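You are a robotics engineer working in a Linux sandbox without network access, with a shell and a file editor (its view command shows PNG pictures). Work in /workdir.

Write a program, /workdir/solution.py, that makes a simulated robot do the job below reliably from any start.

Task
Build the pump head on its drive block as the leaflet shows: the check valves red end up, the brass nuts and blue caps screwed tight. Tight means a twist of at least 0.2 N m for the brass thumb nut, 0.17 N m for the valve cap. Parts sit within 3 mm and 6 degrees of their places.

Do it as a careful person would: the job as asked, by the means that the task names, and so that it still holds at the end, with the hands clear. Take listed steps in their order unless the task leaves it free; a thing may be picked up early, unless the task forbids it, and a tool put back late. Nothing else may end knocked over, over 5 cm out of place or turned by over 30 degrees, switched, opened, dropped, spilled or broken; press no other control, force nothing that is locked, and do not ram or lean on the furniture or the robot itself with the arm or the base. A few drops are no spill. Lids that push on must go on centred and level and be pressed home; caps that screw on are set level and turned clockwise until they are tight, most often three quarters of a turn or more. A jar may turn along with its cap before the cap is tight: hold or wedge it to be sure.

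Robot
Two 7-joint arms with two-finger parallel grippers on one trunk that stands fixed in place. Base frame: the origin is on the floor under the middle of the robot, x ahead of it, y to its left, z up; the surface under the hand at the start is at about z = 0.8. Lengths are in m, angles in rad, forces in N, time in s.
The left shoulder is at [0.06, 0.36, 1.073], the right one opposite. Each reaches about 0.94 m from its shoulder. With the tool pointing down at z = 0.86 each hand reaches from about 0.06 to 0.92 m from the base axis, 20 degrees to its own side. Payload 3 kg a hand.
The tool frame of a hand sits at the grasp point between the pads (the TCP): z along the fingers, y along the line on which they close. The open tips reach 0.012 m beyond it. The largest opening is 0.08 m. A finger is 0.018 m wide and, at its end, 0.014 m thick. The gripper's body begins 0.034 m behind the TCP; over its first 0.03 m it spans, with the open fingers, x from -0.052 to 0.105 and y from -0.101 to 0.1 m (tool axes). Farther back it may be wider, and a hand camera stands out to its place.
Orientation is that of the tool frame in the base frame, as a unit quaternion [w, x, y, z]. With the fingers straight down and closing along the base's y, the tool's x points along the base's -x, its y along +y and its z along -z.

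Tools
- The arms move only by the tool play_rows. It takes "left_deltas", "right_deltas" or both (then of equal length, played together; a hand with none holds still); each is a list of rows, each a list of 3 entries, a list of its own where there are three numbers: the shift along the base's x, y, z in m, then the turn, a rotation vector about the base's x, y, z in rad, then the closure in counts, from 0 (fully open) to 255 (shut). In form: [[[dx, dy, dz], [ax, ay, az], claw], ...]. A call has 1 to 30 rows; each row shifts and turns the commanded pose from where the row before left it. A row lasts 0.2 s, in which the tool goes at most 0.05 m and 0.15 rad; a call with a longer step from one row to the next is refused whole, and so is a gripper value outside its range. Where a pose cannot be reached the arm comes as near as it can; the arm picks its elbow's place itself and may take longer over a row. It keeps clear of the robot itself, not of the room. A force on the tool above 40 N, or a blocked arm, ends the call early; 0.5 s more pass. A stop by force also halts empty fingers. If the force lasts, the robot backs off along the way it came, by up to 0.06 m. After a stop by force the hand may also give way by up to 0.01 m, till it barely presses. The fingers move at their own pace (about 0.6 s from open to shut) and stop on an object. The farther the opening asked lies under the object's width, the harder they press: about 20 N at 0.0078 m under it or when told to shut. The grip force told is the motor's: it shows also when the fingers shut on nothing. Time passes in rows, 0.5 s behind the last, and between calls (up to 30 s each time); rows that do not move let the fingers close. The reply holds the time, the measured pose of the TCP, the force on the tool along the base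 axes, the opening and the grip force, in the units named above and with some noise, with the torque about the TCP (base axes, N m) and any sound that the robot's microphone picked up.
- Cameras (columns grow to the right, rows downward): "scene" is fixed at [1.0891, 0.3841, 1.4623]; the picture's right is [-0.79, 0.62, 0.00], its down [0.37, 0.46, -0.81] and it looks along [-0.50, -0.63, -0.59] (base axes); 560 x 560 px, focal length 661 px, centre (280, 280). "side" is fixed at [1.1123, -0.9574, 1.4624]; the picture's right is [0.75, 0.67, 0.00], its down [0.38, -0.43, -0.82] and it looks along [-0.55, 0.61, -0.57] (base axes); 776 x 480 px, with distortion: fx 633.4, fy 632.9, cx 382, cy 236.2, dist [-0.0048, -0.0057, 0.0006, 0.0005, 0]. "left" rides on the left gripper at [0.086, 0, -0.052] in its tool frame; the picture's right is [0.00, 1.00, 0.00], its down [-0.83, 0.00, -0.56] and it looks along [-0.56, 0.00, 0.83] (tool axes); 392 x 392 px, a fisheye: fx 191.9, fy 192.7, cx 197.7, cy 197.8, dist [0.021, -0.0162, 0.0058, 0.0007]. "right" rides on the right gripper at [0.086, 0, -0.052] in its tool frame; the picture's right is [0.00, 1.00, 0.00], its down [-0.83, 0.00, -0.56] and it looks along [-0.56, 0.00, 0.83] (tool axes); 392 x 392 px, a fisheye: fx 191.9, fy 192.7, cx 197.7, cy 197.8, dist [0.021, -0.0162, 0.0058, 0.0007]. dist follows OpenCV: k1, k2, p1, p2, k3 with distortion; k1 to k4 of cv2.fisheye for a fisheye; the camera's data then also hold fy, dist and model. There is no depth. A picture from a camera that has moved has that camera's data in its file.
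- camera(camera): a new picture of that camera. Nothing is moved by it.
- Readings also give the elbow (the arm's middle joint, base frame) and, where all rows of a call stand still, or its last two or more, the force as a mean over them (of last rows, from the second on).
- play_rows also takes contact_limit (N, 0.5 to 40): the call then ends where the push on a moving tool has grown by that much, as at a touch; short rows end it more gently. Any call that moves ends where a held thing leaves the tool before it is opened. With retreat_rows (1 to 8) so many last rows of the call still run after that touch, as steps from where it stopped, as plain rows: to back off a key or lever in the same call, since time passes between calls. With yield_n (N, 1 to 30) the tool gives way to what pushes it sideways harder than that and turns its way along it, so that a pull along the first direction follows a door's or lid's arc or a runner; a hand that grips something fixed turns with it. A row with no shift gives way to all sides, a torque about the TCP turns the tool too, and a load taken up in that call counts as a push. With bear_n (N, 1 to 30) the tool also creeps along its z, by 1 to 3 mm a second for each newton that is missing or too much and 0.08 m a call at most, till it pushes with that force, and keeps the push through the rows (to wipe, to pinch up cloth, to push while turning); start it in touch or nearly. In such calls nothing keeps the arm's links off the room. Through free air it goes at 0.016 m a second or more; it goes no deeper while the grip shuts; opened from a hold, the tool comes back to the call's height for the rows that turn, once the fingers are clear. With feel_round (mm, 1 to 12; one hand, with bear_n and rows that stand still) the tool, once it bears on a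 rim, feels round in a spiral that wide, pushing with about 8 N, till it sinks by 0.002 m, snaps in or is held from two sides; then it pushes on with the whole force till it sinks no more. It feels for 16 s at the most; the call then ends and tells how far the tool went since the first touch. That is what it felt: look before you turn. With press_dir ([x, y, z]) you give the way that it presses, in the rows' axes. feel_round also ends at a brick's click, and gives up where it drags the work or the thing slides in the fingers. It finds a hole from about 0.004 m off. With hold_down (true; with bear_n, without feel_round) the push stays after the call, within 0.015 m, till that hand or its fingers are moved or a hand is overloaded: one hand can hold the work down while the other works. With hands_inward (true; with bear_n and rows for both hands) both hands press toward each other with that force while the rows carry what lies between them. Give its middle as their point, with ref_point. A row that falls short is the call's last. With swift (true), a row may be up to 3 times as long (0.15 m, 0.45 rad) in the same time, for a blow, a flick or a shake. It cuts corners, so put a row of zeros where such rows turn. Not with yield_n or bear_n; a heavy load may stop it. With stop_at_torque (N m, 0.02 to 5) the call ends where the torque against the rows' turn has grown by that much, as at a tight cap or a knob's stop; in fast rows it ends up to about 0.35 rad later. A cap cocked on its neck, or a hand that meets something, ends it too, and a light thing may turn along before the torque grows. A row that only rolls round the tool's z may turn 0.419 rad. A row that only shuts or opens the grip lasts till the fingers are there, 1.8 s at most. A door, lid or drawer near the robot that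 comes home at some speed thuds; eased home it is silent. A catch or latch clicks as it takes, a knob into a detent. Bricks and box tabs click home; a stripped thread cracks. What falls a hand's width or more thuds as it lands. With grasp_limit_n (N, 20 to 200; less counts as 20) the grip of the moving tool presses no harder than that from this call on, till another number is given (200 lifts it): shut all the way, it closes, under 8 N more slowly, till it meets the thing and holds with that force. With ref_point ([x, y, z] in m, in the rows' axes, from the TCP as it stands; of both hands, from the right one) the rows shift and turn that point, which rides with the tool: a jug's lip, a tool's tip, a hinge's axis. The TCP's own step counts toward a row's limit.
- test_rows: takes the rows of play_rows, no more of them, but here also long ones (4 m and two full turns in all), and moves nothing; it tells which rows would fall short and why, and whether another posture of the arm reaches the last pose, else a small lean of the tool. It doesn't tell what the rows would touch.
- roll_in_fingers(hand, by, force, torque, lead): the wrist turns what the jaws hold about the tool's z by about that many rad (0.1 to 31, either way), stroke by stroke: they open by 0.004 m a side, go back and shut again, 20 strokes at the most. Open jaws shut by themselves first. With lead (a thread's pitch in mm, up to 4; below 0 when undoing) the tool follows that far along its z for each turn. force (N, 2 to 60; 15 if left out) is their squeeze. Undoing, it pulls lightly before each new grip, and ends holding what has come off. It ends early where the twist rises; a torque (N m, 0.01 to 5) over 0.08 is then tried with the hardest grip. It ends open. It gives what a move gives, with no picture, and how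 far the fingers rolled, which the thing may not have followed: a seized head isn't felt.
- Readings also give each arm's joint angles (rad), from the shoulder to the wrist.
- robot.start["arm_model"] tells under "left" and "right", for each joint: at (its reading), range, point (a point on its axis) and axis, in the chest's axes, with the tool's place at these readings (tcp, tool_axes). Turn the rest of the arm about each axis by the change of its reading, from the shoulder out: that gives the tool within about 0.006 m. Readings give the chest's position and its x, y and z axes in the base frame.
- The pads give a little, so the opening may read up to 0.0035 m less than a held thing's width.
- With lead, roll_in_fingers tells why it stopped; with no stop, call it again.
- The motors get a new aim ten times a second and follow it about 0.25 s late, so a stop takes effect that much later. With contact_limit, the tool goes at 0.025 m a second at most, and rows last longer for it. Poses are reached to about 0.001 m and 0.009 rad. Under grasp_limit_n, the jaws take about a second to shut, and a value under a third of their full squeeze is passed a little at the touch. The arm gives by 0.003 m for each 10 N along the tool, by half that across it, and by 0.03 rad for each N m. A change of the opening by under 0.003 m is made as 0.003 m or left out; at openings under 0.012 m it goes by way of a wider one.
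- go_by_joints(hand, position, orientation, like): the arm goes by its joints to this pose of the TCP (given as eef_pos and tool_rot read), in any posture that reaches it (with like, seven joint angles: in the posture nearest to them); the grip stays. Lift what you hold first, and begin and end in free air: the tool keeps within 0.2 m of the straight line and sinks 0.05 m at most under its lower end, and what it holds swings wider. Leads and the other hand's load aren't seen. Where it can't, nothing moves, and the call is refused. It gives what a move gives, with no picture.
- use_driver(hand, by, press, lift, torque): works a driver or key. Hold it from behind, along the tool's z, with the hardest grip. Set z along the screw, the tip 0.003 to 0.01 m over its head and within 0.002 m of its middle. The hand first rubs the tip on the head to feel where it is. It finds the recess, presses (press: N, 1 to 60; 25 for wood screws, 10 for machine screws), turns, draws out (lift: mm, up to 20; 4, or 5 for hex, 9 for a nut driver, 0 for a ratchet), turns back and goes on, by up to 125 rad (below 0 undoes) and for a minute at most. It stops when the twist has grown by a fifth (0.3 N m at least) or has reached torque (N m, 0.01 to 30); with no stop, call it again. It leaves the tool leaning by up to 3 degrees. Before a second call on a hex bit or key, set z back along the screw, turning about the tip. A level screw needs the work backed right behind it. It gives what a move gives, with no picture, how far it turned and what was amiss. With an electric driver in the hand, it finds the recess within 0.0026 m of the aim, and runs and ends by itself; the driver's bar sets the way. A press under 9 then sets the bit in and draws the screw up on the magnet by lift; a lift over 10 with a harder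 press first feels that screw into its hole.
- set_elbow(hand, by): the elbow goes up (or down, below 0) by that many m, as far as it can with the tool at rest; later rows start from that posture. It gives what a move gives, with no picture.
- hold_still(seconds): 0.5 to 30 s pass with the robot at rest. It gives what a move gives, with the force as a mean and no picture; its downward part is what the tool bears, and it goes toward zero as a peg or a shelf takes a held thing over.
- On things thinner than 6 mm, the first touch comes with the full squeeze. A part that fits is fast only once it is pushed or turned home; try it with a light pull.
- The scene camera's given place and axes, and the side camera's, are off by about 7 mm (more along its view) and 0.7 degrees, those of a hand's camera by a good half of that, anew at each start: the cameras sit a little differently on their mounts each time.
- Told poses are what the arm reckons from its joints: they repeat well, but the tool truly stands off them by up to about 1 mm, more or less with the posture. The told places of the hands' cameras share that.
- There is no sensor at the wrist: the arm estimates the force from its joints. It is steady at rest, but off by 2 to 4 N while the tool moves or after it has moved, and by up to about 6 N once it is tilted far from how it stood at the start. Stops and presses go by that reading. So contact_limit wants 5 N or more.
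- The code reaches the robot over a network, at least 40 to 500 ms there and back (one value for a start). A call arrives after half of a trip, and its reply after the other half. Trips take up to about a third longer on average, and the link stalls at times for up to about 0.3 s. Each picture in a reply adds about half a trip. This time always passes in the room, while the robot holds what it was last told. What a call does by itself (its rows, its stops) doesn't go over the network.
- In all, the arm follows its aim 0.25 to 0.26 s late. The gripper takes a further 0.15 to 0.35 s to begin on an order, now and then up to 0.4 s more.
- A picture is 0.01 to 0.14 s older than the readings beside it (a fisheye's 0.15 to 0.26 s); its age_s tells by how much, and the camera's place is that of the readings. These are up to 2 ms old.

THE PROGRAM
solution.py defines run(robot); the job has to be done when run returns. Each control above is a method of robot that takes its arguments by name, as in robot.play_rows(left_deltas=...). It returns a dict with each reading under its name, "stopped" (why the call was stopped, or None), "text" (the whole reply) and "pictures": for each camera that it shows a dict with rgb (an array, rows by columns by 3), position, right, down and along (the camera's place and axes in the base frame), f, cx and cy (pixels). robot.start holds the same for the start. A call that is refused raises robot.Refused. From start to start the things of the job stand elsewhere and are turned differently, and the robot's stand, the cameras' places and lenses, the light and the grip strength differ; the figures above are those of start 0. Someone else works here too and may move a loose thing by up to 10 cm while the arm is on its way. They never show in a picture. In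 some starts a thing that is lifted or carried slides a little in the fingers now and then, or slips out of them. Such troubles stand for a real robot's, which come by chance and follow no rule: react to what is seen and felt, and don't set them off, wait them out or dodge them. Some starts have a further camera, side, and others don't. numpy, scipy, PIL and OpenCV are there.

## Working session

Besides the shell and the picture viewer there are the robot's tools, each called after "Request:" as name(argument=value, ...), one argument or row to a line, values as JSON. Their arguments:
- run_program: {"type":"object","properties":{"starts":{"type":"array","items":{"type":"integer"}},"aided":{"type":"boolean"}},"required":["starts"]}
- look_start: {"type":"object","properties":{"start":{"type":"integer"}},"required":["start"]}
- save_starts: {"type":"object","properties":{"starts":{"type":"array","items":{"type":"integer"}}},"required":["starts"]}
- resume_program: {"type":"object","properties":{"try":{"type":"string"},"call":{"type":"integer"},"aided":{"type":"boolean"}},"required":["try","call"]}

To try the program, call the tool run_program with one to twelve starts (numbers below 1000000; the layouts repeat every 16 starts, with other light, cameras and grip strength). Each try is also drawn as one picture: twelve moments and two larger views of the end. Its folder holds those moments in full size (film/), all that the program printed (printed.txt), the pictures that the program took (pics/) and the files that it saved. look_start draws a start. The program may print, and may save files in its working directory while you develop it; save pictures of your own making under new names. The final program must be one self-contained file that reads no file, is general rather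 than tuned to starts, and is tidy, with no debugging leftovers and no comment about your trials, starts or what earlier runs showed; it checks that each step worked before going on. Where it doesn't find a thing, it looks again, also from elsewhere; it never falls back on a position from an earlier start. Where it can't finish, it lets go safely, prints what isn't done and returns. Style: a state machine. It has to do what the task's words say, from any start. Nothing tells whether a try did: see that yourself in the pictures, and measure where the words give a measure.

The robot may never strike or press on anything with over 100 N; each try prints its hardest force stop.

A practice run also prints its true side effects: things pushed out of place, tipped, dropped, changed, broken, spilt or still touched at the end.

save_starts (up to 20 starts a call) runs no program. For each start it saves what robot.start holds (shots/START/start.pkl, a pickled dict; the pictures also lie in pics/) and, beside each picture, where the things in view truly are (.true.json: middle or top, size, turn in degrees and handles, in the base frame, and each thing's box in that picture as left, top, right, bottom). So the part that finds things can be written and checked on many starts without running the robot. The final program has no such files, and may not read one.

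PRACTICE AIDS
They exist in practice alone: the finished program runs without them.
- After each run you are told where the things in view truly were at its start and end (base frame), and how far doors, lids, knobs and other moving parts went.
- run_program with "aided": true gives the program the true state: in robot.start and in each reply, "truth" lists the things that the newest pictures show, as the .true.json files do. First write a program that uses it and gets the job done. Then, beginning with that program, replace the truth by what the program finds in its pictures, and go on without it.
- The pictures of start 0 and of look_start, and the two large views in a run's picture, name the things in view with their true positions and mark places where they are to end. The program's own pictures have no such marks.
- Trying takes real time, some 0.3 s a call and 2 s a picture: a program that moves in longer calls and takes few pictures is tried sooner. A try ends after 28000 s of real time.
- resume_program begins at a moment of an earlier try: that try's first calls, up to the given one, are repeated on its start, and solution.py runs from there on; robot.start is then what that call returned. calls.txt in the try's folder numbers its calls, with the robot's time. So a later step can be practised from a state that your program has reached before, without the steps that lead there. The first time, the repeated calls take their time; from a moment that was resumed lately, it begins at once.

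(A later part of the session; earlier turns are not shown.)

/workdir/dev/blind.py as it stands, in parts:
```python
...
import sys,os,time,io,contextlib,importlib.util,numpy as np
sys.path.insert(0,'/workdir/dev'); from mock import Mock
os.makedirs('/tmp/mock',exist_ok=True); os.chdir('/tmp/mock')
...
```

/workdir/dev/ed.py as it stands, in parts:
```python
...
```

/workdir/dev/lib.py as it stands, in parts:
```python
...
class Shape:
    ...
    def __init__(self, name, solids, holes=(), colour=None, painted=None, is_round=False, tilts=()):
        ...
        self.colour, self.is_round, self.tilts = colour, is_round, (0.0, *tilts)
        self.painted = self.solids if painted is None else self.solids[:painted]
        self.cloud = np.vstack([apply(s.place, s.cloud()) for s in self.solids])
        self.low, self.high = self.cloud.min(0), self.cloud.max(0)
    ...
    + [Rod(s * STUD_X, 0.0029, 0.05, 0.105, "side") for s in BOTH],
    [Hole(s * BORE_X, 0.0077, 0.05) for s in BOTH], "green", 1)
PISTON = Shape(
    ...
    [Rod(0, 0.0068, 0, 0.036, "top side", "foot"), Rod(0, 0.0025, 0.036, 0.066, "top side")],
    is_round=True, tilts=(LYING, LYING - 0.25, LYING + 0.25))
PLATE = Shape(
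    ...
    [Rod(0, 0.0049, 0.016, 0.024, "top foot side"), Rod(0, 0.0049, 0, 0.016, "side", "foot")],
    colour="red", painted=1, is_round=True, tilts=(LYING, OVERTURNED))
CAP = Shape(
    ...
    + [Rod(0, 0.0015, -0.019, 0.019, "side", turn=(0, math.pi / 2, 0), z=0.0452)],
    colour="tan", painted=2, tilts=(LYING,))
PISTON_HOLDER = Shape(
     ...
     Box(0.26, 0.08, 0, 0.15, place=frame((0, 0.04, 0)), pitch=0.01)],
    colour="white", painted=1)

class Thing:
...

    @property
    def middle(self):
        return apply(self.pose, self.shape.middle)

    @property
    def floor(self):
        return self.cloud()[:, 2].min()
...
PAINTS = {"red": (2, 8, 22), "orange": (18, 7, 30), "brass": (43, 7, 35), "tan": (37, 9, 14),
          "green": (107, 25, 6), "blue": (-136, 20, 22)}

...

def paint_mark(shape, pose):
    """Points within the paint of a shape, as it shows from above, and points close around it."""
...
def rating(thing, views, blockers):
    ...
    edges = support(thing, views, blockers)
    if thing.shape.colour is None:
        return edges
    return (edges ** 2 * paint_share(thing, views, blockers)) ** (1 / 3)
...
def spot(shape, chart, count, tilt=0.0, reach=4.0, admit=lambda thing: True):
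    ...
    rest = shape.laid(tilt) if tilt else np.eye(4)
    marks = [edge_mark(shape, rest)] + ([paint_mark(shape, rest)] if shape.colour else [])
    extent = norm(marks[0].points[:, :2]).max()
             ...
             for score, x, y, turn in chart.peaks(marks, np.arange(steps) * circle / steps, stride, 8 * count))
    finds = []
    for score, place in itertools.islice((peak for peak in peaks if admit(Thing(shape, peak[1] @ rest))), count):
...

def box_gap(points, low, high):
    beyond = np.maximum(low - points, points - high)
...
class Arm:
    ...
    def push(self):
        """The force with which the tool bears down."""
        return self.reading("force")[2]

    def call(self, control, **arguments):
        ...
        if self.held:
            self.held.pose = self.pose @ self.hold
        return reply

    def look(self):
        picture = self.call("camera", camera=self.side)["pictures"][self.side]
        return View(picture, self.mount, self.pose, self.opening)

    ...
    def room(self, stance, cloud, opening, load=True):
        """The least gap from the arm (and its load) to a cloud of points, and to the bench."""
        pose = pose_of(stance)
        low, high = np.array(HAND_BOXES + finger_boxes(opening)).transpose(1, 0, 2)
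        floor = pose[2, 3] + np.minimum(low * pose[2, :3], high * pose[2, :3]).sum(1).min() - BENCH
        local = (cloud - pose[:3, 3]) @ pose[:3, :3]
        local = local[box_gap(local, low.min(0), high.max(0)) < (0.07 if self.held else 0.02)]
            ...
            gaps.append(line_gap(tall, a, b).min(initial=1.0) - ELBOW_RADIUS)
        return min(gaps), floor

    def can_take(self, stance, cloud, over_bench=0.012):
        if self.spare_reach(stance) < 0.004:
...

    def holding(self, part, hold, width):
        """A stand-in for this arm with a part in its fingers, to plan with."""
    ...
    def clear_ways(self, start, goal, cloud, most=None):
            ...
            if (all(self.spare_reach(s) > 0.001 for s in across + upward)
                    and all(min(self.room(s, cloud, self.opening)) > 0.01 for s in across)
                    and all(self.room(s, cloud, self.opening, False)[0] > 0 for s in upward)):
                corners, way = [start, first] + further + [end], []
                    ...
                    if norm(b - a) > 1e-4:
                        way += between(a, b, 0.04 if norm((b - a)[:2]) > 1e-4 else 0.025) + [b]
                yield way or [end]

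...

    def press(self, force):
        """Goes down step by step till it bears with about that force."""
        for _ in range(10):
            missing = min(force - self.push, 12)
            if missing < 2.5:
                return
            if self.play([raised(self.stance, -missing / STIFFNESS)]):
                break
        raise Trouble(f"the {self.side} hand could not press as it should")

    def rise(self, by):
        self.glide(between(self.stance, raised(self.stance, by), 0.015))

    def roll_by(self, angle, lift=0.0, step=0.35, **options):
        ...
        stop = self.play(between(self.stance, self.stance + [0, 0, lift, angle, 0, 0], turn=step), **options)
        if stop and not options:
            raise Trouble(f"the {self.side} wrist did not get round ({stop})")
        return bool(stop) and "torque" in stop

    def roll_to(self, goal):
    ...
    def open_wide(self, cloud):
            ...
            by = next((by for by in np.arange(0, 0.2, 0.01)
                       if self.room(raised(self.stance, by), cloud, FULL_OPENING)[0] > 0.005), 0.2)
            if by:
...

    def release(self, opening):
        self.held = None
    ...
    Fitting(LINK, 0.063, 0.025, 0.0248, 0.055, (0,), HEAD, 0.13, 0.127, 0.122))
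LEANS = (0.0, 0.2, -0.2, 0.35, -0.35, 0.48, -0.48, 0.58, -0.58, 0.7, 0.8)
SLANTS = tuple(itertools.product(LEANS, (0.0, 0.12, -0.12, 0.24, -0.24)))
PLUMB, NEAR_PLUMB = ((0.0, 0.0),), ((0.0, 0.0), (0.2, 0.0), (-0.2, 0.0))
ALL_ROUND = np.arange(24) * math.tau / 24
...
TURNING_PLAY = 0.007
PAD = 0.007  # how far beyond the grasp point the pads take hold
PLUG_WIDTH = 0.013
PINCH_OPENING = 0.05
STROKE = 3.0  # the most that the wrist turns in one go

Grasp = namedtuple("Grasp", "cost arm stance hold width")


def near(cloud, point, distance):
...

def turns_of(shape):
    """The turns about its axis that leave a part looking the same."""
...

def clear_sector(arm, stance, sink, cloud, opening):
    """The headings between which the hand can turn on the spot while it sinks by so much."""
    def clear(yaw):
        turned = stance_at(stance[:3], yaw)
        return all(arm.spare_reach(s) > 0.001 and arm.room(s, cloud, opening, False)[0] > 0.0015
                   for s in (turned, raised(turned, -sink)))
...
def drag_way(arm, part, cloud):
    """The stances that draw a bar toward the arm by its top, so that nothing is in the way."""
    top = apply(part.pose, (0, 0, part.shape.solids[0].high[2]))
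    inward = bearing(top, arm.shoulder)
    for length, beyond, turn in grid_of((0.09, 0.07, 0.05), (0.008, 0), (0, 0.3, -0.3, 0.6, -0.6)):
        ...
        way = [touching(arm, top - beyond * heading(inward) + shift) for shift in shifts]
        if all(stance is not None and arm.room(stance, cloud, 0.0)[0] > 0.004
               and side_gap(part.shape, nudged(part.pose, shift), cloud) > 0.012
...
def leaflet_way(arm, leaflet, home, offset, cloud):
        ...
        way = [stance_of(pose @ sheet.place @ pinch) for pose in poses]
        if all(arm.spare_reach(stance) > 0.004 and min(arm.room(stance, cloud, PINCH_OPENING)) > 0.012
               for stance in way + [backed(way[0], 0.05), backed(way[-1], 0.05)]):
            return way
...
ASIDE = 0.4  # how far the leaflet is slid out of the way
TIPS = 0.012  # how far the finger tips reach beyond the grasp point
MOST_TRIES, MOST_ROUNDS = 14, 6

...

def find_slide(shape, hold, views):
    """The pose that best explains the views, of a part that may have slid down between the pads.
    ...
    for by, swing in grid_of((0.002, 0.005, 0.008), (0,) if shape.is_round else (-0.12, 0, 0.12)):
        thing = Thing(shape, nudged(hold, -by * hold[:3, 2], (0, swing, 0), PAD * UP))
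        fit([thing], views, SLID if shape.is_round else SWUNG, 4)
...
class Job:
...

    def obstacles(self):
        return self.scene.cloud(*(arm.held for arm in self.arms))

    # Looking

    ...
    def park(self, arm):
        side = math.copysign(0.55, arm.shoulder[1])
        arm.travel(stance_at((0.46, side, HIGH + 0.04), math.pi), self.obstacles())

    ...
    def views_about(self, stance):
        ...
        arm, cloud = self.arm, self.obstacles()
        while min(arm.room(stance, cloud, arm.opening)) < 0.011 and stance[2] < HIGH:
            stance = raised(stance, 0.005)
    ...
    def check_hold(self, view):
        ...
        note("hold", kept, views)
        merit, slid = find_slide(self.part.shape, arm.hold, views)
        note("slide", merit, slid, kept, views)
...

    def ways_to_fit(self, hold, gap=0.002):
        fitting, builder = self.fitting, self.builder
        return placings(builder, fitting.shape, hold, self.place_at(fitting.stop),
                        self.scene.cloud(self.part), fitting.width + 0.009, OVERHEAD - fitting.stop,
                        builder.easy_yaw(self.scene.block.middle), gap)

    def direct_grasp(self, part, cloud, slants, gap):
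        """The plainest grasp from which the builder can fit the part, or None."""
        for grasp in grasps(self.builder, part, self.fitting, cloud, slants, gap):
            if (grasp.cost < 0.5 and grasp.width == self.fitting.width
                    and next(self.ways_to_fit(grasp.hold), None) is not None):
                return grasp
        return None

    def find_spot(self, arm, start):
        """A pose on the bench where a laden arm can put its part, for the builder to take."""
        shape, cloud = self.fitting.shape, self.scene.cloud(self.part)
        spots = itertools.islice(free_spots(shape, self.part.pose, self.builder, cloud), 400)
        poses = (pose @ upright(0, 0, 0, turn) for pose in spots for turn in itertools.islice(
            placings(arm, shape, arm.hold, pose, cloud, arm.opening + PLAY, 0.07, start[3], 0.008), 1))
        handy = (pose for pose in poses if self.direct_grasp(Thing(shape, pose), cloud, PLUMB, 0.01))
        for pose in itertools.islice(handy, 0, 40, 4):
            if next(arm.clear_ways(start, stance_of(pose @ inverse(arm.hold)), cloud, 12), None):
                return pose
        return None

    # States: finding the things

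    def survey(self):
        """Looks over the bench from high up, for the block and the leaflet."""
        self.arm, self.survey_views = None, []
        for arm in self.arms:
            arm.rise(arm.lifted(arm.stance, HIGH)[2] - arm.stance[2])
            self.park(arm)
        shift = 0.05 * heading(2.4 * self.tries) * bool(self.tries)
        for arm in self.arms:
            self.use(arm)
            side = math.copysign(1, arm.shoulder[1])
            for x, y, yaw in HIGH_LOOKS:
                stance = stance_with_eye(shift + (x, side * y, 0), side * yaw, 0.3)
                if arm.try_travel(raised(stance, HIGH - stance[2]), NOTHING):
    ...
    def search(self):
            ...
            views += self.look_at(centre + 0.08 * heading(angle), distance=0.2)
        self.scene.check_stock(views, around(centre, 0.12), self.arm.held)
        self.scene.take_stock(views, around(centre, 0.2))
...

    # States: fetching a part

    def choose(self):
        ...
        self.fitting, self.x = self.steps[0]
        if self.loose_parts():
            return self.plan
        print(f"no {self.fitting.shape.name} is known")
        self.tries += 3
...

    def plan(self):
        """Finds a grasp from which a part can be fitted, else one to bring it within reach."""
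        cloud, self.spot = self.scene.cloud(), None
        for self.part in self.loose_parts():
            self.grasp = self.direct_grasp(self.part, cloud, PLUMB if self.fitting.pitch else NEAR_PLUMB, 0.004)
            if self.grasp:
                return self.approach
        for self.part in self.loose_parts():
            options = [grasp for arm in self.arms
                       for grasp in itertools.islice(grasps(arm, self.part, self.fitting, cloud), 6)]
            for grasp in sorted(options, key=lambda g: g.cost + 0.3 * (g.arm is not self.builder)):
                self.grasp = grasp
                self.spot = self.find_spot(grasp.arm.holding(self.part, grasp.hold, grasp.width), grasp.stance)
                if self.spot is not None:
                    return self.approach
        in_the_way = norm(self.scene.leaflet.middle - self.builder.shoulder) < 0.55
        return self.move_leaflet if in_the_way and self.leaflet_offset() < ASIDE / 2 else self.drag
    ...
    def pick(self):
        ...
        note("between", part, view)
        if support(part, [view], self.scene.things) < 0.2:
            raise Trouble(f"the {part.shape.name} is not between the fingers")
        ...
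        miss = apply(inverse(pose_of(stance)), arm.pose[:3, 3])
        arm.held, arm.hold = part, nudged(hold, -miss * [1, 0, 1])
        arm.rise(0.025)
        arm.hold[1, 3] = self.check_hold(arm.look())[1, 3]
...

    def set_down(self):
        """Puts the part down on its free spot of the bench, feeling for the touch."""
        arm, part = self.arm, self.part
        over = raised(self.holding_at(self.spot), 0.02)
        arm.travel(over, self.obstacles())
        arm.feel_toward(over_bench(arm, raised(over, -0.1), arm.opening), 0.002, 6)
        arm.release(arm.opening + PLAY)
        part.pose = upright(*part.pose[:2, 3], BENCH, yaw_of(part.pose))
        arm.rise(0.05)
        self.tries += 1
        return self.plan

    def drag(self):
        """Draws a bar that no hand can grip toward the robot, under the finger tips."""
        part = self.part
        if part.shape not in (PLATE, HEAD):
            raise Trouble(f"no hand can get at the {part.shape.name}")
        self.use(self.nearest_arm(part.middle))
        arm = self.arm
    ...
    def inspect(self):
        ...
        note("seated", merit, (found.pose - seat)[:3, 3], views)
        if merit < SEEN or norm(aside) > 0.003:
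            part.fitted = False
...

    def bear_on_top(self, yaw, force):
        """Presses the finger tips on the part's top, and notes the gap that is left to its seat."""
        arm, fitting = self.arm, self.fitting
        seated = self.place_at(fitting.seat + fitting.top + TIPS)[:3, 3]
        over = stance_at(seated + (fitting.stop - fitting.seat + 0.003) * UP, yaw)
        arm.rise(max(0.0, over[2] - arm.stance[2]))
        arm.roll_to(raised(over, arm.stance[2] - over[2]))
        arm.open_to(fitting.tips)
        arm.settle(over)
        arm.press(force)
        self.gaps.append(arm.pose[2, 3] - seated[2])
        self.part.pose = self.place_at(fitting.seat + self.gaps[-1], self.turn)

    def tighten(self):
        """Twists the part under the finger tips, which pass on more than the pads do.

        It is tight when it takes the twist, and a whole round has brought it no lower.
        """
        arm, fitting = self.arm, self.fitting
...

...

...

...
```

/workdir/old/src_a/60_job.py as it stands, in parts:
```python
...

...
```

```bash
cd /workdir && cat > /tmp/e4.py <<'E'
import sys; sys.path.insert(0,'/workdir/dev')
from ed import *
# ---- paint of the piston's rod
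sub(SH,'''        self.painted = self.solids if painted is None else self.solids[:painted]
''','''        self.painted = self.solids if painted is None else [self.solids[i] for i in painted]
''')
sub(SH,'"green", 1)','"green", [0])')
sub(SH,'''    is_round=True, tilts=(LYING, LYING - 0.25''','''    colour="cream", painted=[1], is_round=True, tilts=(LYING, LYING - 0.25''')
sub(SH,'colour="red", painted=1','colour="red", painted=[0]')
sub(SH,'colour="tan", painted=2','colour="tan", painted=[0, 1]')
sub(SH,'colour="white", painted=1','colour="white", painted=[0]')
sub(VW,'''          "green": (107, 25, 6), "blue": (-136, 20, 22)}''','''          "cream": (40, 20, 6), "green": (107, 25, 6), "blue": (-136, 20, 22)}''')
sub(FI,'def paint_mark(shape, pose):','''def shows_paint(shape, pose):
    """Whether a shape has a colour to go by.  A standing piston shows too little of its own."""
    return shape.colour is not None and (shape is not PISTON or pose[2, 2] < 0.8)


def paint_mark(shape, pose):''')
sub(FI,'    if thing.shape.colour is None:\n','    if not shows_paint(thing.shape, thing.pose):\n')
sub(FI,'if shape.colour else [])','if shows_paint(shape, rest) else [])')

# ---- arm
sub(AR,'def box_gap(points, low, high):','''@functools.lru_cache(maxsize=50)
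def hand_corners(opening):
    return np.vstack([grid_of(*zip(low, high)) for low, high in HAND_BOXES + finger_boxes(opening)])


def hand_floor(stance, opening):
    """The height of the hand's lowest point."""
    return apply(pose_of(stance), hand_corners(opening))[:, 2].min()


def box_gap(points, low, high):''')
sub(AR,'''        """The least gap from the arm (and its load) to a cloud of points, and to the bench."""''','''        """The least gap from the arm (and its load) to a cloud of points."""''')
sub(AR,'''        floor = pose[2, 3] + np.minimum(low * pose[2, :3], high * pose[2, :3]).sum(1).min() - BENCH
''','')
sub(AR,'        return min(gaps), floor\n','        return min(gaps)\n')
between(AR,'    def can_take(','    def holding(','''    def is_clear(self, stance, cloud, gap, over_bench=0.011):
        return (hand_floor(stance, self.opening) > BENCH + over_bench
                and self.room(stance, cloud, self.opening) > gap)

    def can_take(self, stance, cloud, over_bench=0.012):
        return self.spare_reach(stance) > 0.004 and self.is_clear(stance, cloud, 0.012, over_bench)

''')
sub(AR,'all(min(self.room(s, cloud, self.opening)) > 0.01 for s in across)','all(self.is_clear(s, cloud, 0.01) for s in across)')
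sub(AR,'self.opening, False)[0] > 0 for s in upward','self.opening, False) > 0 for s in upward')
sub(AR,'cloud, FULL_OPENING)[0] > 0.005','cloud, FULL_OPENING) > 0.005')
sub(AR,'''                        way += between(a, b, 0.04 if norm((b - a)[:2]) > 1e-4 else 0.025) + [b]
''','''                        brisk = norm((b - a)[:2]) > 1e-4 and not self.held
                        way += between(a, b, 0.04 if brisk else 0.024) + [b]
''')
sub(AR,'''        return self.reading("force")[2]
''','''        return self.force[2]
''')
sub(AR,'''    @property
    def push(self):''','''    @property
    def force(self):
        return np.array(self.reading("force"))

    @property
    def push(self):''')
sub(AR,'''            self.held.pose = self.pose @ self.hold
        return reply
''','''            self.held.pose = self.pose @ self.hold
            if not self.grips:
                raise Trouble(f"the {self.held.shape.name} has left the fingers")
        return reply
''')
sub(AR,'return View(picture, self.mount, self.pose, self.opening)','return View(picture, self.mount, self.pose, self.opening, self.held)')
between(AR,'    def press(self, force):','    def rise(','''    def press(self, force):
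        """Goes down step by step till it bears with about that force, giving way to the side."""
        unloaded = self.force
        for _ in range(10):
            missing = min(force - self.push, 12)
            if missing < 2.5:
                return
            aside = 0.6 * (self.force - unloaded)[:2] * (self.push > 5)
            if self.play([self.stance + np.array([*aside, -missing, 0, 0, 0]) / STIFFNESS]):
                break
        raise Trouble(f"the {self.side} hand could not press as it should")

''')
sub(AR,'''        if stop and not options:
            raise Trouble(f"the {self.side} wrist did not get round ({stop})")
        return bool(stop) and "torque" in stop
''','''        if stop and "torque" not in stop:
            raise Trouble(f"the {self.side} wrist did not get round ({stop})")
        return bool(stop)
''')
between(AR,'    def release(self, opening):',None,'''    def take(self, part, hold):
        self.held, self.hold, part.held = part, hold, True

    def give_up(self):
        """Notes that the load is no longer carried."""
        if self.held:
            self.held.held, self.held = False, None

    def release(self, opening):
        self.give_up()
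        self.open_to(opening)
''')

# ---- planning
between(PL,'LEANS = (0.0','PLUMB, NEAR','''# From what tilt off a resting pose, and from what height, a part that is let go settles in it.
LEEWAY = {PISTON: (0.16, 0.002), PLATE: (0.93, 0.02), SEAL: (0.6, 0.01), HEAD: (0.6, 0.032),
          NUT: (0.4, 0.008), VALVE: (0.2, 0.003), CAP: (0.35, 0.004), LINK: (0.06, 0.0015)}
LEANS = (0.0, 0.2, -0.2, 0.35, -0.35, 0.48, -0.48, -0.53, 0.58, -0.58, 0.7, 0.8, 0.9)
LEANING = tuple((lean, 0.0) for lean in LEANS)
SLANTS = tuple(itertools.product(LEANS, (0.0, 0.12, -0.12, 0.24, -0.24)))
''')
between(PL,'PLUG_WIDTH = 0.013','PINCH_OPENING','''SKIM = 0.0018  # how close the hand may come to what a part rests on
PLUG_WIDTH, ROD_WIDTH = 0.013, 0.005
''')
sub(PL,'''Grasp = namedtuple("Grasp", "cost arm stance hold width")
''','''Grasp = namedtuple("Grasp", "cost arm stance hold width")
Spot = namedtuple("Spot", "pose stance")  # where a part comes to rest, and where the hand lets go
''')
between(PL,'def turns_of(shape):','def clear_sector(','''def turns_of(part):
    """The turns about its axis that leave a part looking the same."""
    if abs(part.pose[2, 2]) < 0.99:
        return np.zeros(1)
    return ALL_ROUND if part.shape.is_round else np.array([0, math.pi])


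def over_floor(stance, opening, floor=BENCH):
    """The stance, raised if the hand would otherwise touch the floor."""
    return raised(stance, max(0.0, floor + SKIM - hand_floor(stance, opening)))


def handles(fitting, lying):
    """Where a part can be gripped: the pads' middle, the line on which they close, and the width."""
    shape, width, level = fitting.shape, fitting.width, fitting.grip - PAD
    if shape is LINK:
        yield from (((0, 0, level), line, width) for line in heading(ALL_ROUND[::12]))
        yield from (((x, 0, level), line, PLUG_WIDTH) for x in BORES for line in heading(ALL_ROUND))
        return
    if shape.is_round:
        across = [(level, width)] + [(0.012, width), (0.056, ROD_WIDTH)] * (lying and shape is PISTON)
        yield from (((0, 0, z), line, wide) for z, wide in across for line in heading(ALL_ROUND))
        offsets, length = (0, 0.004, 0.007), shape.height
    else:
        offsets, length = (0, 0.008, 0.02, 0.035) if shape is PLATE else (0, 0.006), shape.solids[0].high[2]
    for x in sorted({sign * offset for offset in offsets for sign in BOTH}):
        yield from (((x, 0, length / 2), sign * UP, length) for sign in BOTH)
        if not shape.is_round:
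            yield from (((x, 0, level), line, width) for line in heading(ALL_ROUND[6::12]))


def grasps(arm, part, fitting, slants):
    """The ways in which an arm can reach for a part and grip it, the plainest first.

    A grasp that is rolled tips the part as the pads close on it.
    """
    easy, floor, lying = arm.easy_yaw(part.middle), part.floor, abs(part.pose[2, 2]) < 0.8
    options = []
    for point, line, width in handles(fitting, lying):
        line = part.pose[:3, :3] @ line
        if abs(line[2]) < 0.1:
            yaw = math.atan2(line[1], line[0]) + math.pi / 2
            cost = 15 * math.dist(point, (0, 0, fitting.grip - PAD)) + 0.08 * abs(wrap(yaw - easy))
            options += [(cost + max(lean, -1.5 * lean) + 5 * abs(roll), point, yaw, lean, roll, width)
                        for lean, roll in slants]
    for cost, point, yaw, lean, roll, width in sorted(options):
        point = apply(part.pose, point)
        stance = over_floor(backed(stance_at(point, yaw, lean, roll), PAD), width + PLAY, floor)
        tips = apply(pose_of(stance), [(x, 0, TIPS) for x in (-0.009, 0.009)])[:, 2].min()
        if tips < (point[2] - 0.002 if lying else floor + part.shape.height - 0.004):
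            level = nudged(pose_of(stance), turn=-roll * pose_of(stance)[:3, 0],
                           about=apply(pose_of(stance), (0, 0, PAD)))
            yield Grasp(cost, arm, stance, inverse(level) @ part.pose, width)


def is_free(grasp, cloud, gap):
    """Whether the arm can come down into a grasp, with so much to spare."""
    arm, stance = grasp.arm, grasp.stance
    if arm.spare_reach(stance) < gap or arm.spare_reach(raised(stance, 0.07)) < gap:
        return False
    cloud = cloud[cloud[:, 2] > hand_floor(stance, grasp.width + PLAY) - SKIM + 0.0005]
    return all(arm.room(raised(stance, by), cloud, grasp.width + PLAY, False) > gap
               for by in (0, 0.02, 0.04, 0.06))


def way_to_lay(shape, grasp, tilt, care=1.0):
    """How to tip a gripped part and let it go on the bench, for it to settle at a tilt.

    Only the share `care` of the part's leeway is used.  Returns a Spot, or None.
    """
    tool = pose_of(grasp.stance)
    part = Thing(shape, tool @ grasp.hold)
    hinges = [unit(np.cross(UP, part.pose[:3, 2]))]
    if part.tilt > 2.8:
        hinges = [sign * (tool[:3, 1] if shape.is_round else part.pose[:3, 0]) for sign in BOTH]
    slack, fall = care * np.array(LEEWAY[shape])
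    whole = tilt - part.tilt
    angles = whole - math.copysign(1, whole) * np.linspace(0, min(slack, abs(whole)), 12)
    turns = Rotation.from_rotvec([angle * hinge for angle in angles for hinge in hinges])
    ups = turns.inv().apply(UP).T
    lowest = (part.cloud() @ ups).min(0)
    drops = lowest + SKIM - (apply(tool, hand_corners(grasp.width + PLAY)) @ ups).min(0)
    for best in np.flatnonzero(drops < fall)[:1]:
        move = frame((BENCH + max(drops[best], 0.0) - lowest[best]) * UP, turns[best].as_rotvec())
        return Spot(Thing(shape, move @ part.pose).resting(tilt).pose, stance_of(move @ tool))
    return None


def placings(arm, part, hold, cloud, opening, rise, yaw, gap=0.002):
    """The turns about its axis in which a held part can be put at its pose, those near `yaw` first."""
    stances = {turn: stance_of(part.pose @ upright(0, 0, 0, turn) @ inverse(hold)) for turn in turns_of(part)}
    for turn in sorted(stances, key=lambda t: abs(wrap(stances[t][3] - yaw))):
        way = [raised(stances[turn], by) for by in (0, rise / 3, rise)]
        if (all(arm.spare_reach(stance) > gap for stance in way)
                and all(arm.room(stance, cloud, opening, False) > gap for stance in way)):
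            yield turn


def side_gap(shape, pose, cloud):
    """The room around a shape that rests on the bench."""
    into = inverse(upright(*pose[:3, 3], yaw_of(pose)))
    own = apply(into @ pose, shape.cloud)[:, :2]
    return box_gap(apply(into, cloud)[:, :2], own.min(0), own.max(0)).min(initial=1.0)


def free_spots(part, builder, cloud, room):
    """Poses on the bench to which a part can be shifted and turned, in the builder's reach.

    The nearest come first, as far as they have `room` around them.
    """
    spots = grid_of(np.arange(0.44, 0.84, 0.02), np.arange(-0.6, 0.61, 0.02), [part.middle[2]])
    away = norm((spots - builder.shoulder)[:, :2])
    spots = spots[(away > 0.42) & (away < 0.77)]
    gaps = KDTree(cloud[:, :2]).query(spots[:, :2])[0]
    order = np.argsort(norm(spots - part.middle) + 2 * np.maximum(room - gaps, 0))
    count = {1: 12, 2: 6}.get(len(turns_of(part)), 1)
    turns = [(-1) ** k * ((k + 1) // 2) * math.pi / 6 for k in range(count)]
    for spot in spots[order][gaps[order] > 0.04]:
        for turn in turns:
            pose = nudged(part.pose, spot - part.middle, turn * UP, part.middle)
            if side_gap(part.shape, pose, near(cloud, spot, 0.15)) > 0.025:
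                yield pose


''')
sub(PL,'opening, False)[0] > 0.0015','opening, False) > 0.0015')
sub(PL,'''    """The stances that draw a bar toward the arm by its top, so that nothing is in the way."""
    top = apply(part.pose, (0, 0, part.shape.solids[0].high[2]))
''','''    """The stances that draw a part toward the arm by its top, so that nothing is in the way."""
    body = part.shape.solids[0]
    points = apply(part.pose @ body.place, body.cloud())
    top = np.append(points.mean(0)[:2], points[:, 2].max())
''')
sub(PL,'arm.room(stance, cloud, 0.0)[0] > 0.004','arm.room(stance, cloud, 0.0) > 0.004')
sub(PL,'''        if all(arm.spare_reach(stance) > 0.004 and min(arm.room(stance, cloud, PINCH_OPENING)) > 0.012
''','''        if all(arm.spare_reach(stance) > 0.004 and arm.room(stance, cloud, PINCH_OPENING) > 0.012
               and hand_floor(stance, PINCH_OPENING) > BENCH + 0.012
''')
sub(PL,'PAD = 0.007  # how far beyond the grasp point the pads take hold\n','PAD = 0.007  # how far beyond the grasp point the pads take hold\nTIPS = 0.012  # how far the finger tips reach beyond it\n')
sub(J,'TIPS = 0.012  # how far the finger tips reach beyond the grasp point\n','')

# ---- job
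sub(J,'MOST_TRIES, MOST_ROUNDS = 14, 6','MOST_TRIES, MOST_ROUNDS = 24, 6')
between(J,'def find_slide(','    finds = []','''def find_slide(shape, hold, down, views):
    """The pose that best explains the views, of a part that may have slid down between the pads.

    A part that is not round may also have swung about them.
    """
''')
sub(J,'nudged(hold, -by * hold[:3, 2], (0, swing, 0), PAD * UP)','nudged(hold, by * down, (0, swing, 0), PAD * UP)')
sub(J,'find_slide(self.part.shape, arm.hold, views)','find_slide(self.part.shape, arm.hold, -arm.pose[2, :3], views)')
between(J,'    def obstacles(self):','    # Looking','')
s=open(J).read().replace('self.obstacles()','self.scene.cloud()'); open(J,'w').write(s)
sub(J,'while min(arm.room(stance, cloud, arm.opening)) < 0.011 and stance[2] < HIGH:','while not arm.is_clear(stance, cloud, 0.011, 0.012) and stance[2] < HIGH:')
between(J,'    def ways_to_fit(','    # States: finding the things','''    def ways_to_fit(self, hold, gap=0.002):
        fitting, builder = self.fitting, self.builder
        return placings(builder, Thing(fitting.shape, self.place_at(fitting.stop)), hold,
                        self.scene.cloud(self.part), fitting.width + 0.009, OVERHEAD - fitting.stop,
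                        builder.easy_yaw(self.scene.block.middle), gap)

    def direct_grasp(self, part, cloud, slants, gap):
        """The plainest grasp from which the builder can fit a standing part, or None."""
        for grasp in grasps(self.builder, part, self.fitting, slants) if part.tilt < 0.05 else ():
            if (grasp.cost < 0.5 and grasp.width == self.fitting.width and is_free(grasp, cloud, gap)
                    and next(self.ways_to_fit(grasp.hold), None) is not None):
                return grasp
        return None

    def grasps_to_lay(self, arm, part, cloud, tilt, care, gap):
        """The free grasps from which an arm can lay a part on the bench at a tilt."""
        options = grasps(arm, part, self.fitting, SLANTS if part.tilt < 0.05 else LEANING)
        return (grasp for grasp in options
                if way_to_lay(part.shape, grasp, tilt, care) and is_free(grasp, cloud, gap))

    def is_handy(self, part, cloud):
        """Whether the builder could fit a part from its pose, or else raise it by a quarter turn."""
        if part.tilt < 0.05:
            return self.direct_grasp(part, cloud, PLUMB, 0.01) is not None
        tilt = LYING if part.tilt > 2.8 else 0.0
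        return any(self.grasps_to_lay(self.builder, part, cloud, tilt, 1.0, 0.01))

    def find_spot(self, grasp, tilt, care=1.0):
        """A handy spot of the bench to which a grasp can bring the part, at a tilt; or None."""
        shape, cloud = self.fitting.shape, self.scene.cloud(self.part)
        way = way_to_lay(shape, grasp, tilt, care)
        if way is None:
            return None
        arm, hold = grasp.arm.holding(self.part, grasp.hold, grasp.width), inverse(pose_of(way.stance)) @ way.pose
        room = 0.07 if tilt == 0 and abs(way.stance[4]) < 0.6 else 0.12
        free = itertools.islice(free_spots(Thing(shape, way.pose), self.builder, cloud, room), 400)
        poses = (pose @ upright(0, 0, 0, turn) for pose in free for turn in itertools.islice(
            placings(arm, Thing(shape, pose), hold, cloud, grasp.width + PLAY, 0.07, grasp.stance[3], 0.008), 1))
        handy = (pose for pose in itertools.islice(poses, 150) if self.is_handy(Thing(shape, pose), cloud))
        for pose in itertools.islice(handy, 0, 40, 4):
            spot = Spot(pose, stance_of(pose @ inverse(hold)))
            if next(arm.clear_ways(grasp.stance, spot.stance, cloud, 12), None):
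                return spot
        return None

    def plan_shift(self, tilt, care, gap):
        """Looks for a grasp and a spot with which to lay the part down at a tilt.  Tells if it found them."""
        cloud = self.scene.cloud()
        options = [grasp for arm in self.arms for grasp in itertools.islice(
            self.grasps_to_lay(arm, self.part, cloud, tilt, care, gap), 4)]
        for self.grasp in sorted(options, key=lambda g: g.cost + 0.3 * (g.arm is not self.builder)):
            self.spot = self.find_spot(self.grasp, tilt, care)
            if self.spot:
                return True
        return False

''')
sub(J,'self.scene.check_stock(views, around(centre, 0.12), self.arm.held)','self.scene.check_stock(views, around(centre, 0.12))')
sub(J,'''    # States: fetching a part
''','''    def examine(self):
        """Looks from all round at a part that may have fallen, to be sure of it and of how it lies."""
        part = self.part
        self.use(self.nearest_arm(part.middle))
        self.arm.open_wide(self.scene.cloud())
        views = [view for yaw in yaw_of(part.pose) + ALL_ROUND[::6]
                 for view in self.look_at(part.middle, yaw, 0.0, 0.55, 0.16)]
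        self.scene.forget(part)
        known = list(self.scene.things)
        self.scene.take_stock(views, around(part.middle, 0.03 + part.shape.radius))
        found = [thing for thing in self.scene.others(*known) if thing.shape is part.shape]
        for thing in found:
            thing.doubtful = norm(thing.middle - part.middle) > 0.03
        if all(thing.doubtful for thing in found):
            self.scene.illusions.append(part)
            return self.lose(part)
        return self.choose

    # States: fetching a part
''')
sub(J,'''        if self.loose_parts():
            return self.plan
''','''        for self.part in self.loose_parts():
            if self.part.doubtful:
                return self.examine
        if self.loose_parts():
            return self.plan
''')
between(J,'    def plan(self):','        in_the_way =','''    def plan(self):
        """Finds a grasp from which a part can be fitted, else one to stand it up or bring it nearer."""
        cloud, self.spot = self.scene.cloud(), None
        for self.part in self.loose_parts():
            self.grasp = self.direct_grasp(self.part, cloud, PLUMB if self.fitting.pitch else NEAR_PLUMB, 0.004)
            if self.grasp:
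                return self.approach
        for self.part in self.loose_parts():
            tilts = [tilt for tilt in (0.0, LYING, OVERTURNED) if tilt < self.part.tilt + 0.4]
            if any(self.plan_shift(tilt, care, gap)
                   for gap in (0.003, 0.001) for tilt in tilts for care in (0.4, 1.0)):
                return self.approach
''')
sub(J,'''        if support(part, [view], self.scene.things) < 0.2:''','''        if support(part, [view], self.scene.others()) < 0.2:''')
sub(J,'        arm.held, arm.hold = part, nudged(hold, -miss * [1, 0, 1])\n','        arm.take(part, nudged(hold, -miss * [1, 0, 1]))\n')
between(J,'    def set_down(self):','    def drag(self):','''    def set_down(self):
        """Puts the part down on its free spot of the bench, feeling for the touch."""
        arm, part, (pose, stance) = self.arm, self.part, self.spot
        arm.travel(raised(stance, 0.02), self.scene.cloud())
        opening = min(arm.opening + PLAY, FULL_OPENING)
        arm.feel_toward(over_floor(raised(stance, -0.1), opening), 0.002, 6)
        arm.release(opening)
        part.pose = pose
        if abs(stance[5]) > 0.3:
            arm.glide(arm.line_to(backed(arm.stance, 0.04), 0.005))
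        arm.rise(0.05)
        self.tries += 1
        if abs(stance[5]) > 0.3:
            self.lost_at = part.middle
            return self.search
        return self.plan

''')
sub(J,'''        """Draws a bar that no hand can grip toward the robot, under the finger tips."""
        part = self.part
        if part.shape not in (PLATE, HEAD):
''','''        """Draws a part that no hand can grip toward the robot, under the finger tips."""
        part = self.part
        if part.shape not in (PLATE, HEAD) and part.tilt < 1:
''')
sub(J,'''        if merit < SEEN or norm(aside) > 0.003:''','''        if merit < SEEN or norm(aside) > 0.003 or proud < -0.002:''')
between(J,'    def bear_on_top(','    # States: trouble, and the end','''    def bear_on_top(self, yaw, force):
        """Presses the finger tips on the part's top.  Returns the gap that is left to its seat."""
        arm, fitting = self.arm, self.fitting
        seated = self.place_at(fitting.seat + fitting.top + TIPS)[:3, 3]
        over = stance_at(seated + (fitting.stop - fitting.seat + 0.003) * UP, yaw)
        arm.rise(max(0.0, over[2] - arm.stance[2]))
        arm.roll_to(raised(over, arm.stance[2] - over[2]))
        arm.open_to(fitting.tips)
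        arm.settle(over)
        arm.press(force)
        gap = arm.pose[2, 3] - seated[2]
        if gap < -0.0025:
            raise Trouble(f"the {self.part.shape.name} is not felt where it should be")
        self.part.pose = self.place_at(fitting.seat + gap, self.turn)
        return gap

    def tighten(self):
        """Twists the part under the finger tips, which pass on more than the pads do.

        It is tight when it takes the twist, and a whole round has brought it no lower.
        """
        arm, fitting = self.arm, self.fitting
        low, high = self.sector(arm.stance, 0.0)
        end = max(low, high - 1.2)
        self.gaps.append(self.bear_on_top(high, 26))
        felt = arm.roll_by(arm.turn_to(end), step=0.07, stop_at_torque=fitting.twist + 0.03)
        note("twist", self.gaps[-1], arm.push, felt)
        if felt:
            self.bear_on_top(high, 26)
            arm.roll_by(arm.turn_to(end), step=0.07)
        note("twisted", arm.push)
        arm.rise(0.02)
        earlier, latest = [math.inf, *self.gaps][-2:]
        self.part.fast = felt and latest < 0.0015 and earlier - latest < 0.0003
        return self.inspect if self.part.fast or len(self.gaps) % 3 == 0 else self.screw

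    def push_home(self):
        """Presses the part onto its seat."""
        self.gaps.append(self.bear_on_top(self.arm.stance[3], 32))
        note("push", self.gaps[-1], self.arm.push)
        self.part.fast = self.gaps[-1] < 0.0015
        return self.inspect

''')
between(J,'        if arm.held and arm.grips:\n            if abs(arm.opening - self','        if self.part is None:','''        if arm.held and arm.grips:
            if abs(arm.opening - self.grasp.width) > 0.0035:
                # It may hang by its very top.
                top = arm.held.cloud()[:, 2].max() - apply(arm.pose, PAD * UP)[2]
                arm.hold = nudged(arm.hold, -top * arm.pose[2, :3])
            grasp = Grasp(0.0, arm, arm.stance, arm.hold, arm.opening)
            self.spot = next(filter(None, (self.find_spot(grasp, tilt) for tilt in (0.0, LYING, OVERTURNED))), None)
            if self.spot is None:
                raise Trouble(f"there is no room to put the {arm.held.shape.name} down")
            return self.set_down
        self.back_off()
''')
sub(J,'''        arm.held = None
        if arm.grips:''','''        if arm.held:
            self.scene.forget(arm.held)
            arm.give_up()
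        if arm.grips:''')
E
python3 /tmp/e4.py && grep -n "room(" src/* | grep -v "def room" | cut -c1-150; dev/build.sh dev/rec.py; python3 -m pyflakes dev/lib.py 2>/dev/null | grep -v "'note'" | head; grep -n "find_spot\|\.spot\b\|arm.held\|placings\|grasps(" dev/rec.py dev/plans.py dev/blind.py dev/mock.py
```

```text
src/40_arm.py:213:                and self.room(stance, cloud, self.opening) > gap)
src/40_arm.py:299:                    and all(self.room(s, cloud, self.opening, False) > 0 for s in upward)):
src/40_arm.py:386:                       if self.room(raised(self.stance, by), cloud, FULL_OPENING) > 0.005), 0.2)
src/50_plan.py:107:    return all(arm.room(raised(stance, by), cloud, grasp.width + PLAY, False) > gap
src/50_plan.py:140:                and all(arm.room(stance, cloud, opening, False) > gap for stance in way)):
src/50_plan.py:174:        return all(arm.spare_reach(s) > 0.001 and arm.room(s, cloud, opening, False) > 0.0015
src/50_plan.py:203:        if all(stance is not None and arm.room(stance, cloud, 0.0) > 0.004
src/50_plan.py:228:        if all(arm.spare_reach(stance) > 0.004 and arm.room(stance, cloud, PINCH_OPENING) > 0.012
dev/rec.py:76:        if name in ('approach', 'set_down') and self.grasp: extra = f"{self.grasp.arm.side} {self.grasp.stance.round(3)} spot {None if self.spot is None else self.spot[:2, 3].round(3)}"
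dev/plans.py:22:        elif j.spot is not None: out.append(f"{name} {g.arm.side[0]} l{g.stance[4]:.2f}"+(f" ROLL{g.stance[5]:.2f}" if g.stance[5] else '')+f"->({j.spot[0,3]:.2f},{j.spot[1,3]:.2f})")
```

```bash
cd /workdir && ls && wc -l src/*.py dev/*.py && cat dev/build.sh
```

```text
__pycache__
dev
old
pics
runs
shots
solution.py
src
start0
v
    85 src/00_head.py
   249 src/10_shapes.py
   255 src/20_view.py
   213 src/30_find.py
   181 src/35_scene.py
   401 src/40_arm.py
   232 src/50_plan.py
   667 src/60_job.py
    33 dev/aided.py
    29 dev/base.py
    23 dev/blind.py
    10 dev/calls.py
    17 dev/d1.py
    10 dev/d2.py
    17 dev/d3.py
    46 dev/data.py
    36 dev/dropdata.py
    48 dev/e_cap.py
    52 dev/e_far.py
    12 dev/e_hand.py
    39 dev/e_high.py
   107 dev/e_mech.py
    11 dev/e_noise.py
    22 dev/e_nut.py
    23 dev/e_sem.py
     5 dev/ed.py
    13 dev/f1.py
    38 dev/f2.py
     8 dev/f3.py
    17 dev/f4.py
    35 dev/f5.py
    26 dev/fall.py
    19 dev/far.py
    14 dev/h1.py
    33 dev/k1.py
    21 dev/k2.py
     2 dev/keys.py
  2283 dev/lib.py
    77 dev/m0.py
    42 dev/mock.py
    18 dev/ortho.py
    15 dev/p1.py
    26 dev/p2.py
    33 dev/plans.py
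    86 dev/rec.py
    15 dev/s1.py
    20 dev/s2.py
    17 dev/s3.py
    13 dev/show.py
     9 dev/skip.py
    11 dev/t1.py
    14 dev/t2.py
     8 dev/tail.py
    15 dev/top.py
     9 dev/v1.py
    29 dev/z1.py
  5789 total
#!/bin/bash
# usage: build.sh [extra files...]  -> solution.py
cd /workdir; cat src/[0-9]*.py > dev/lib.py; cat dev/lib.py "$@" > solution.py; python3 -m py_compile solution.py
```

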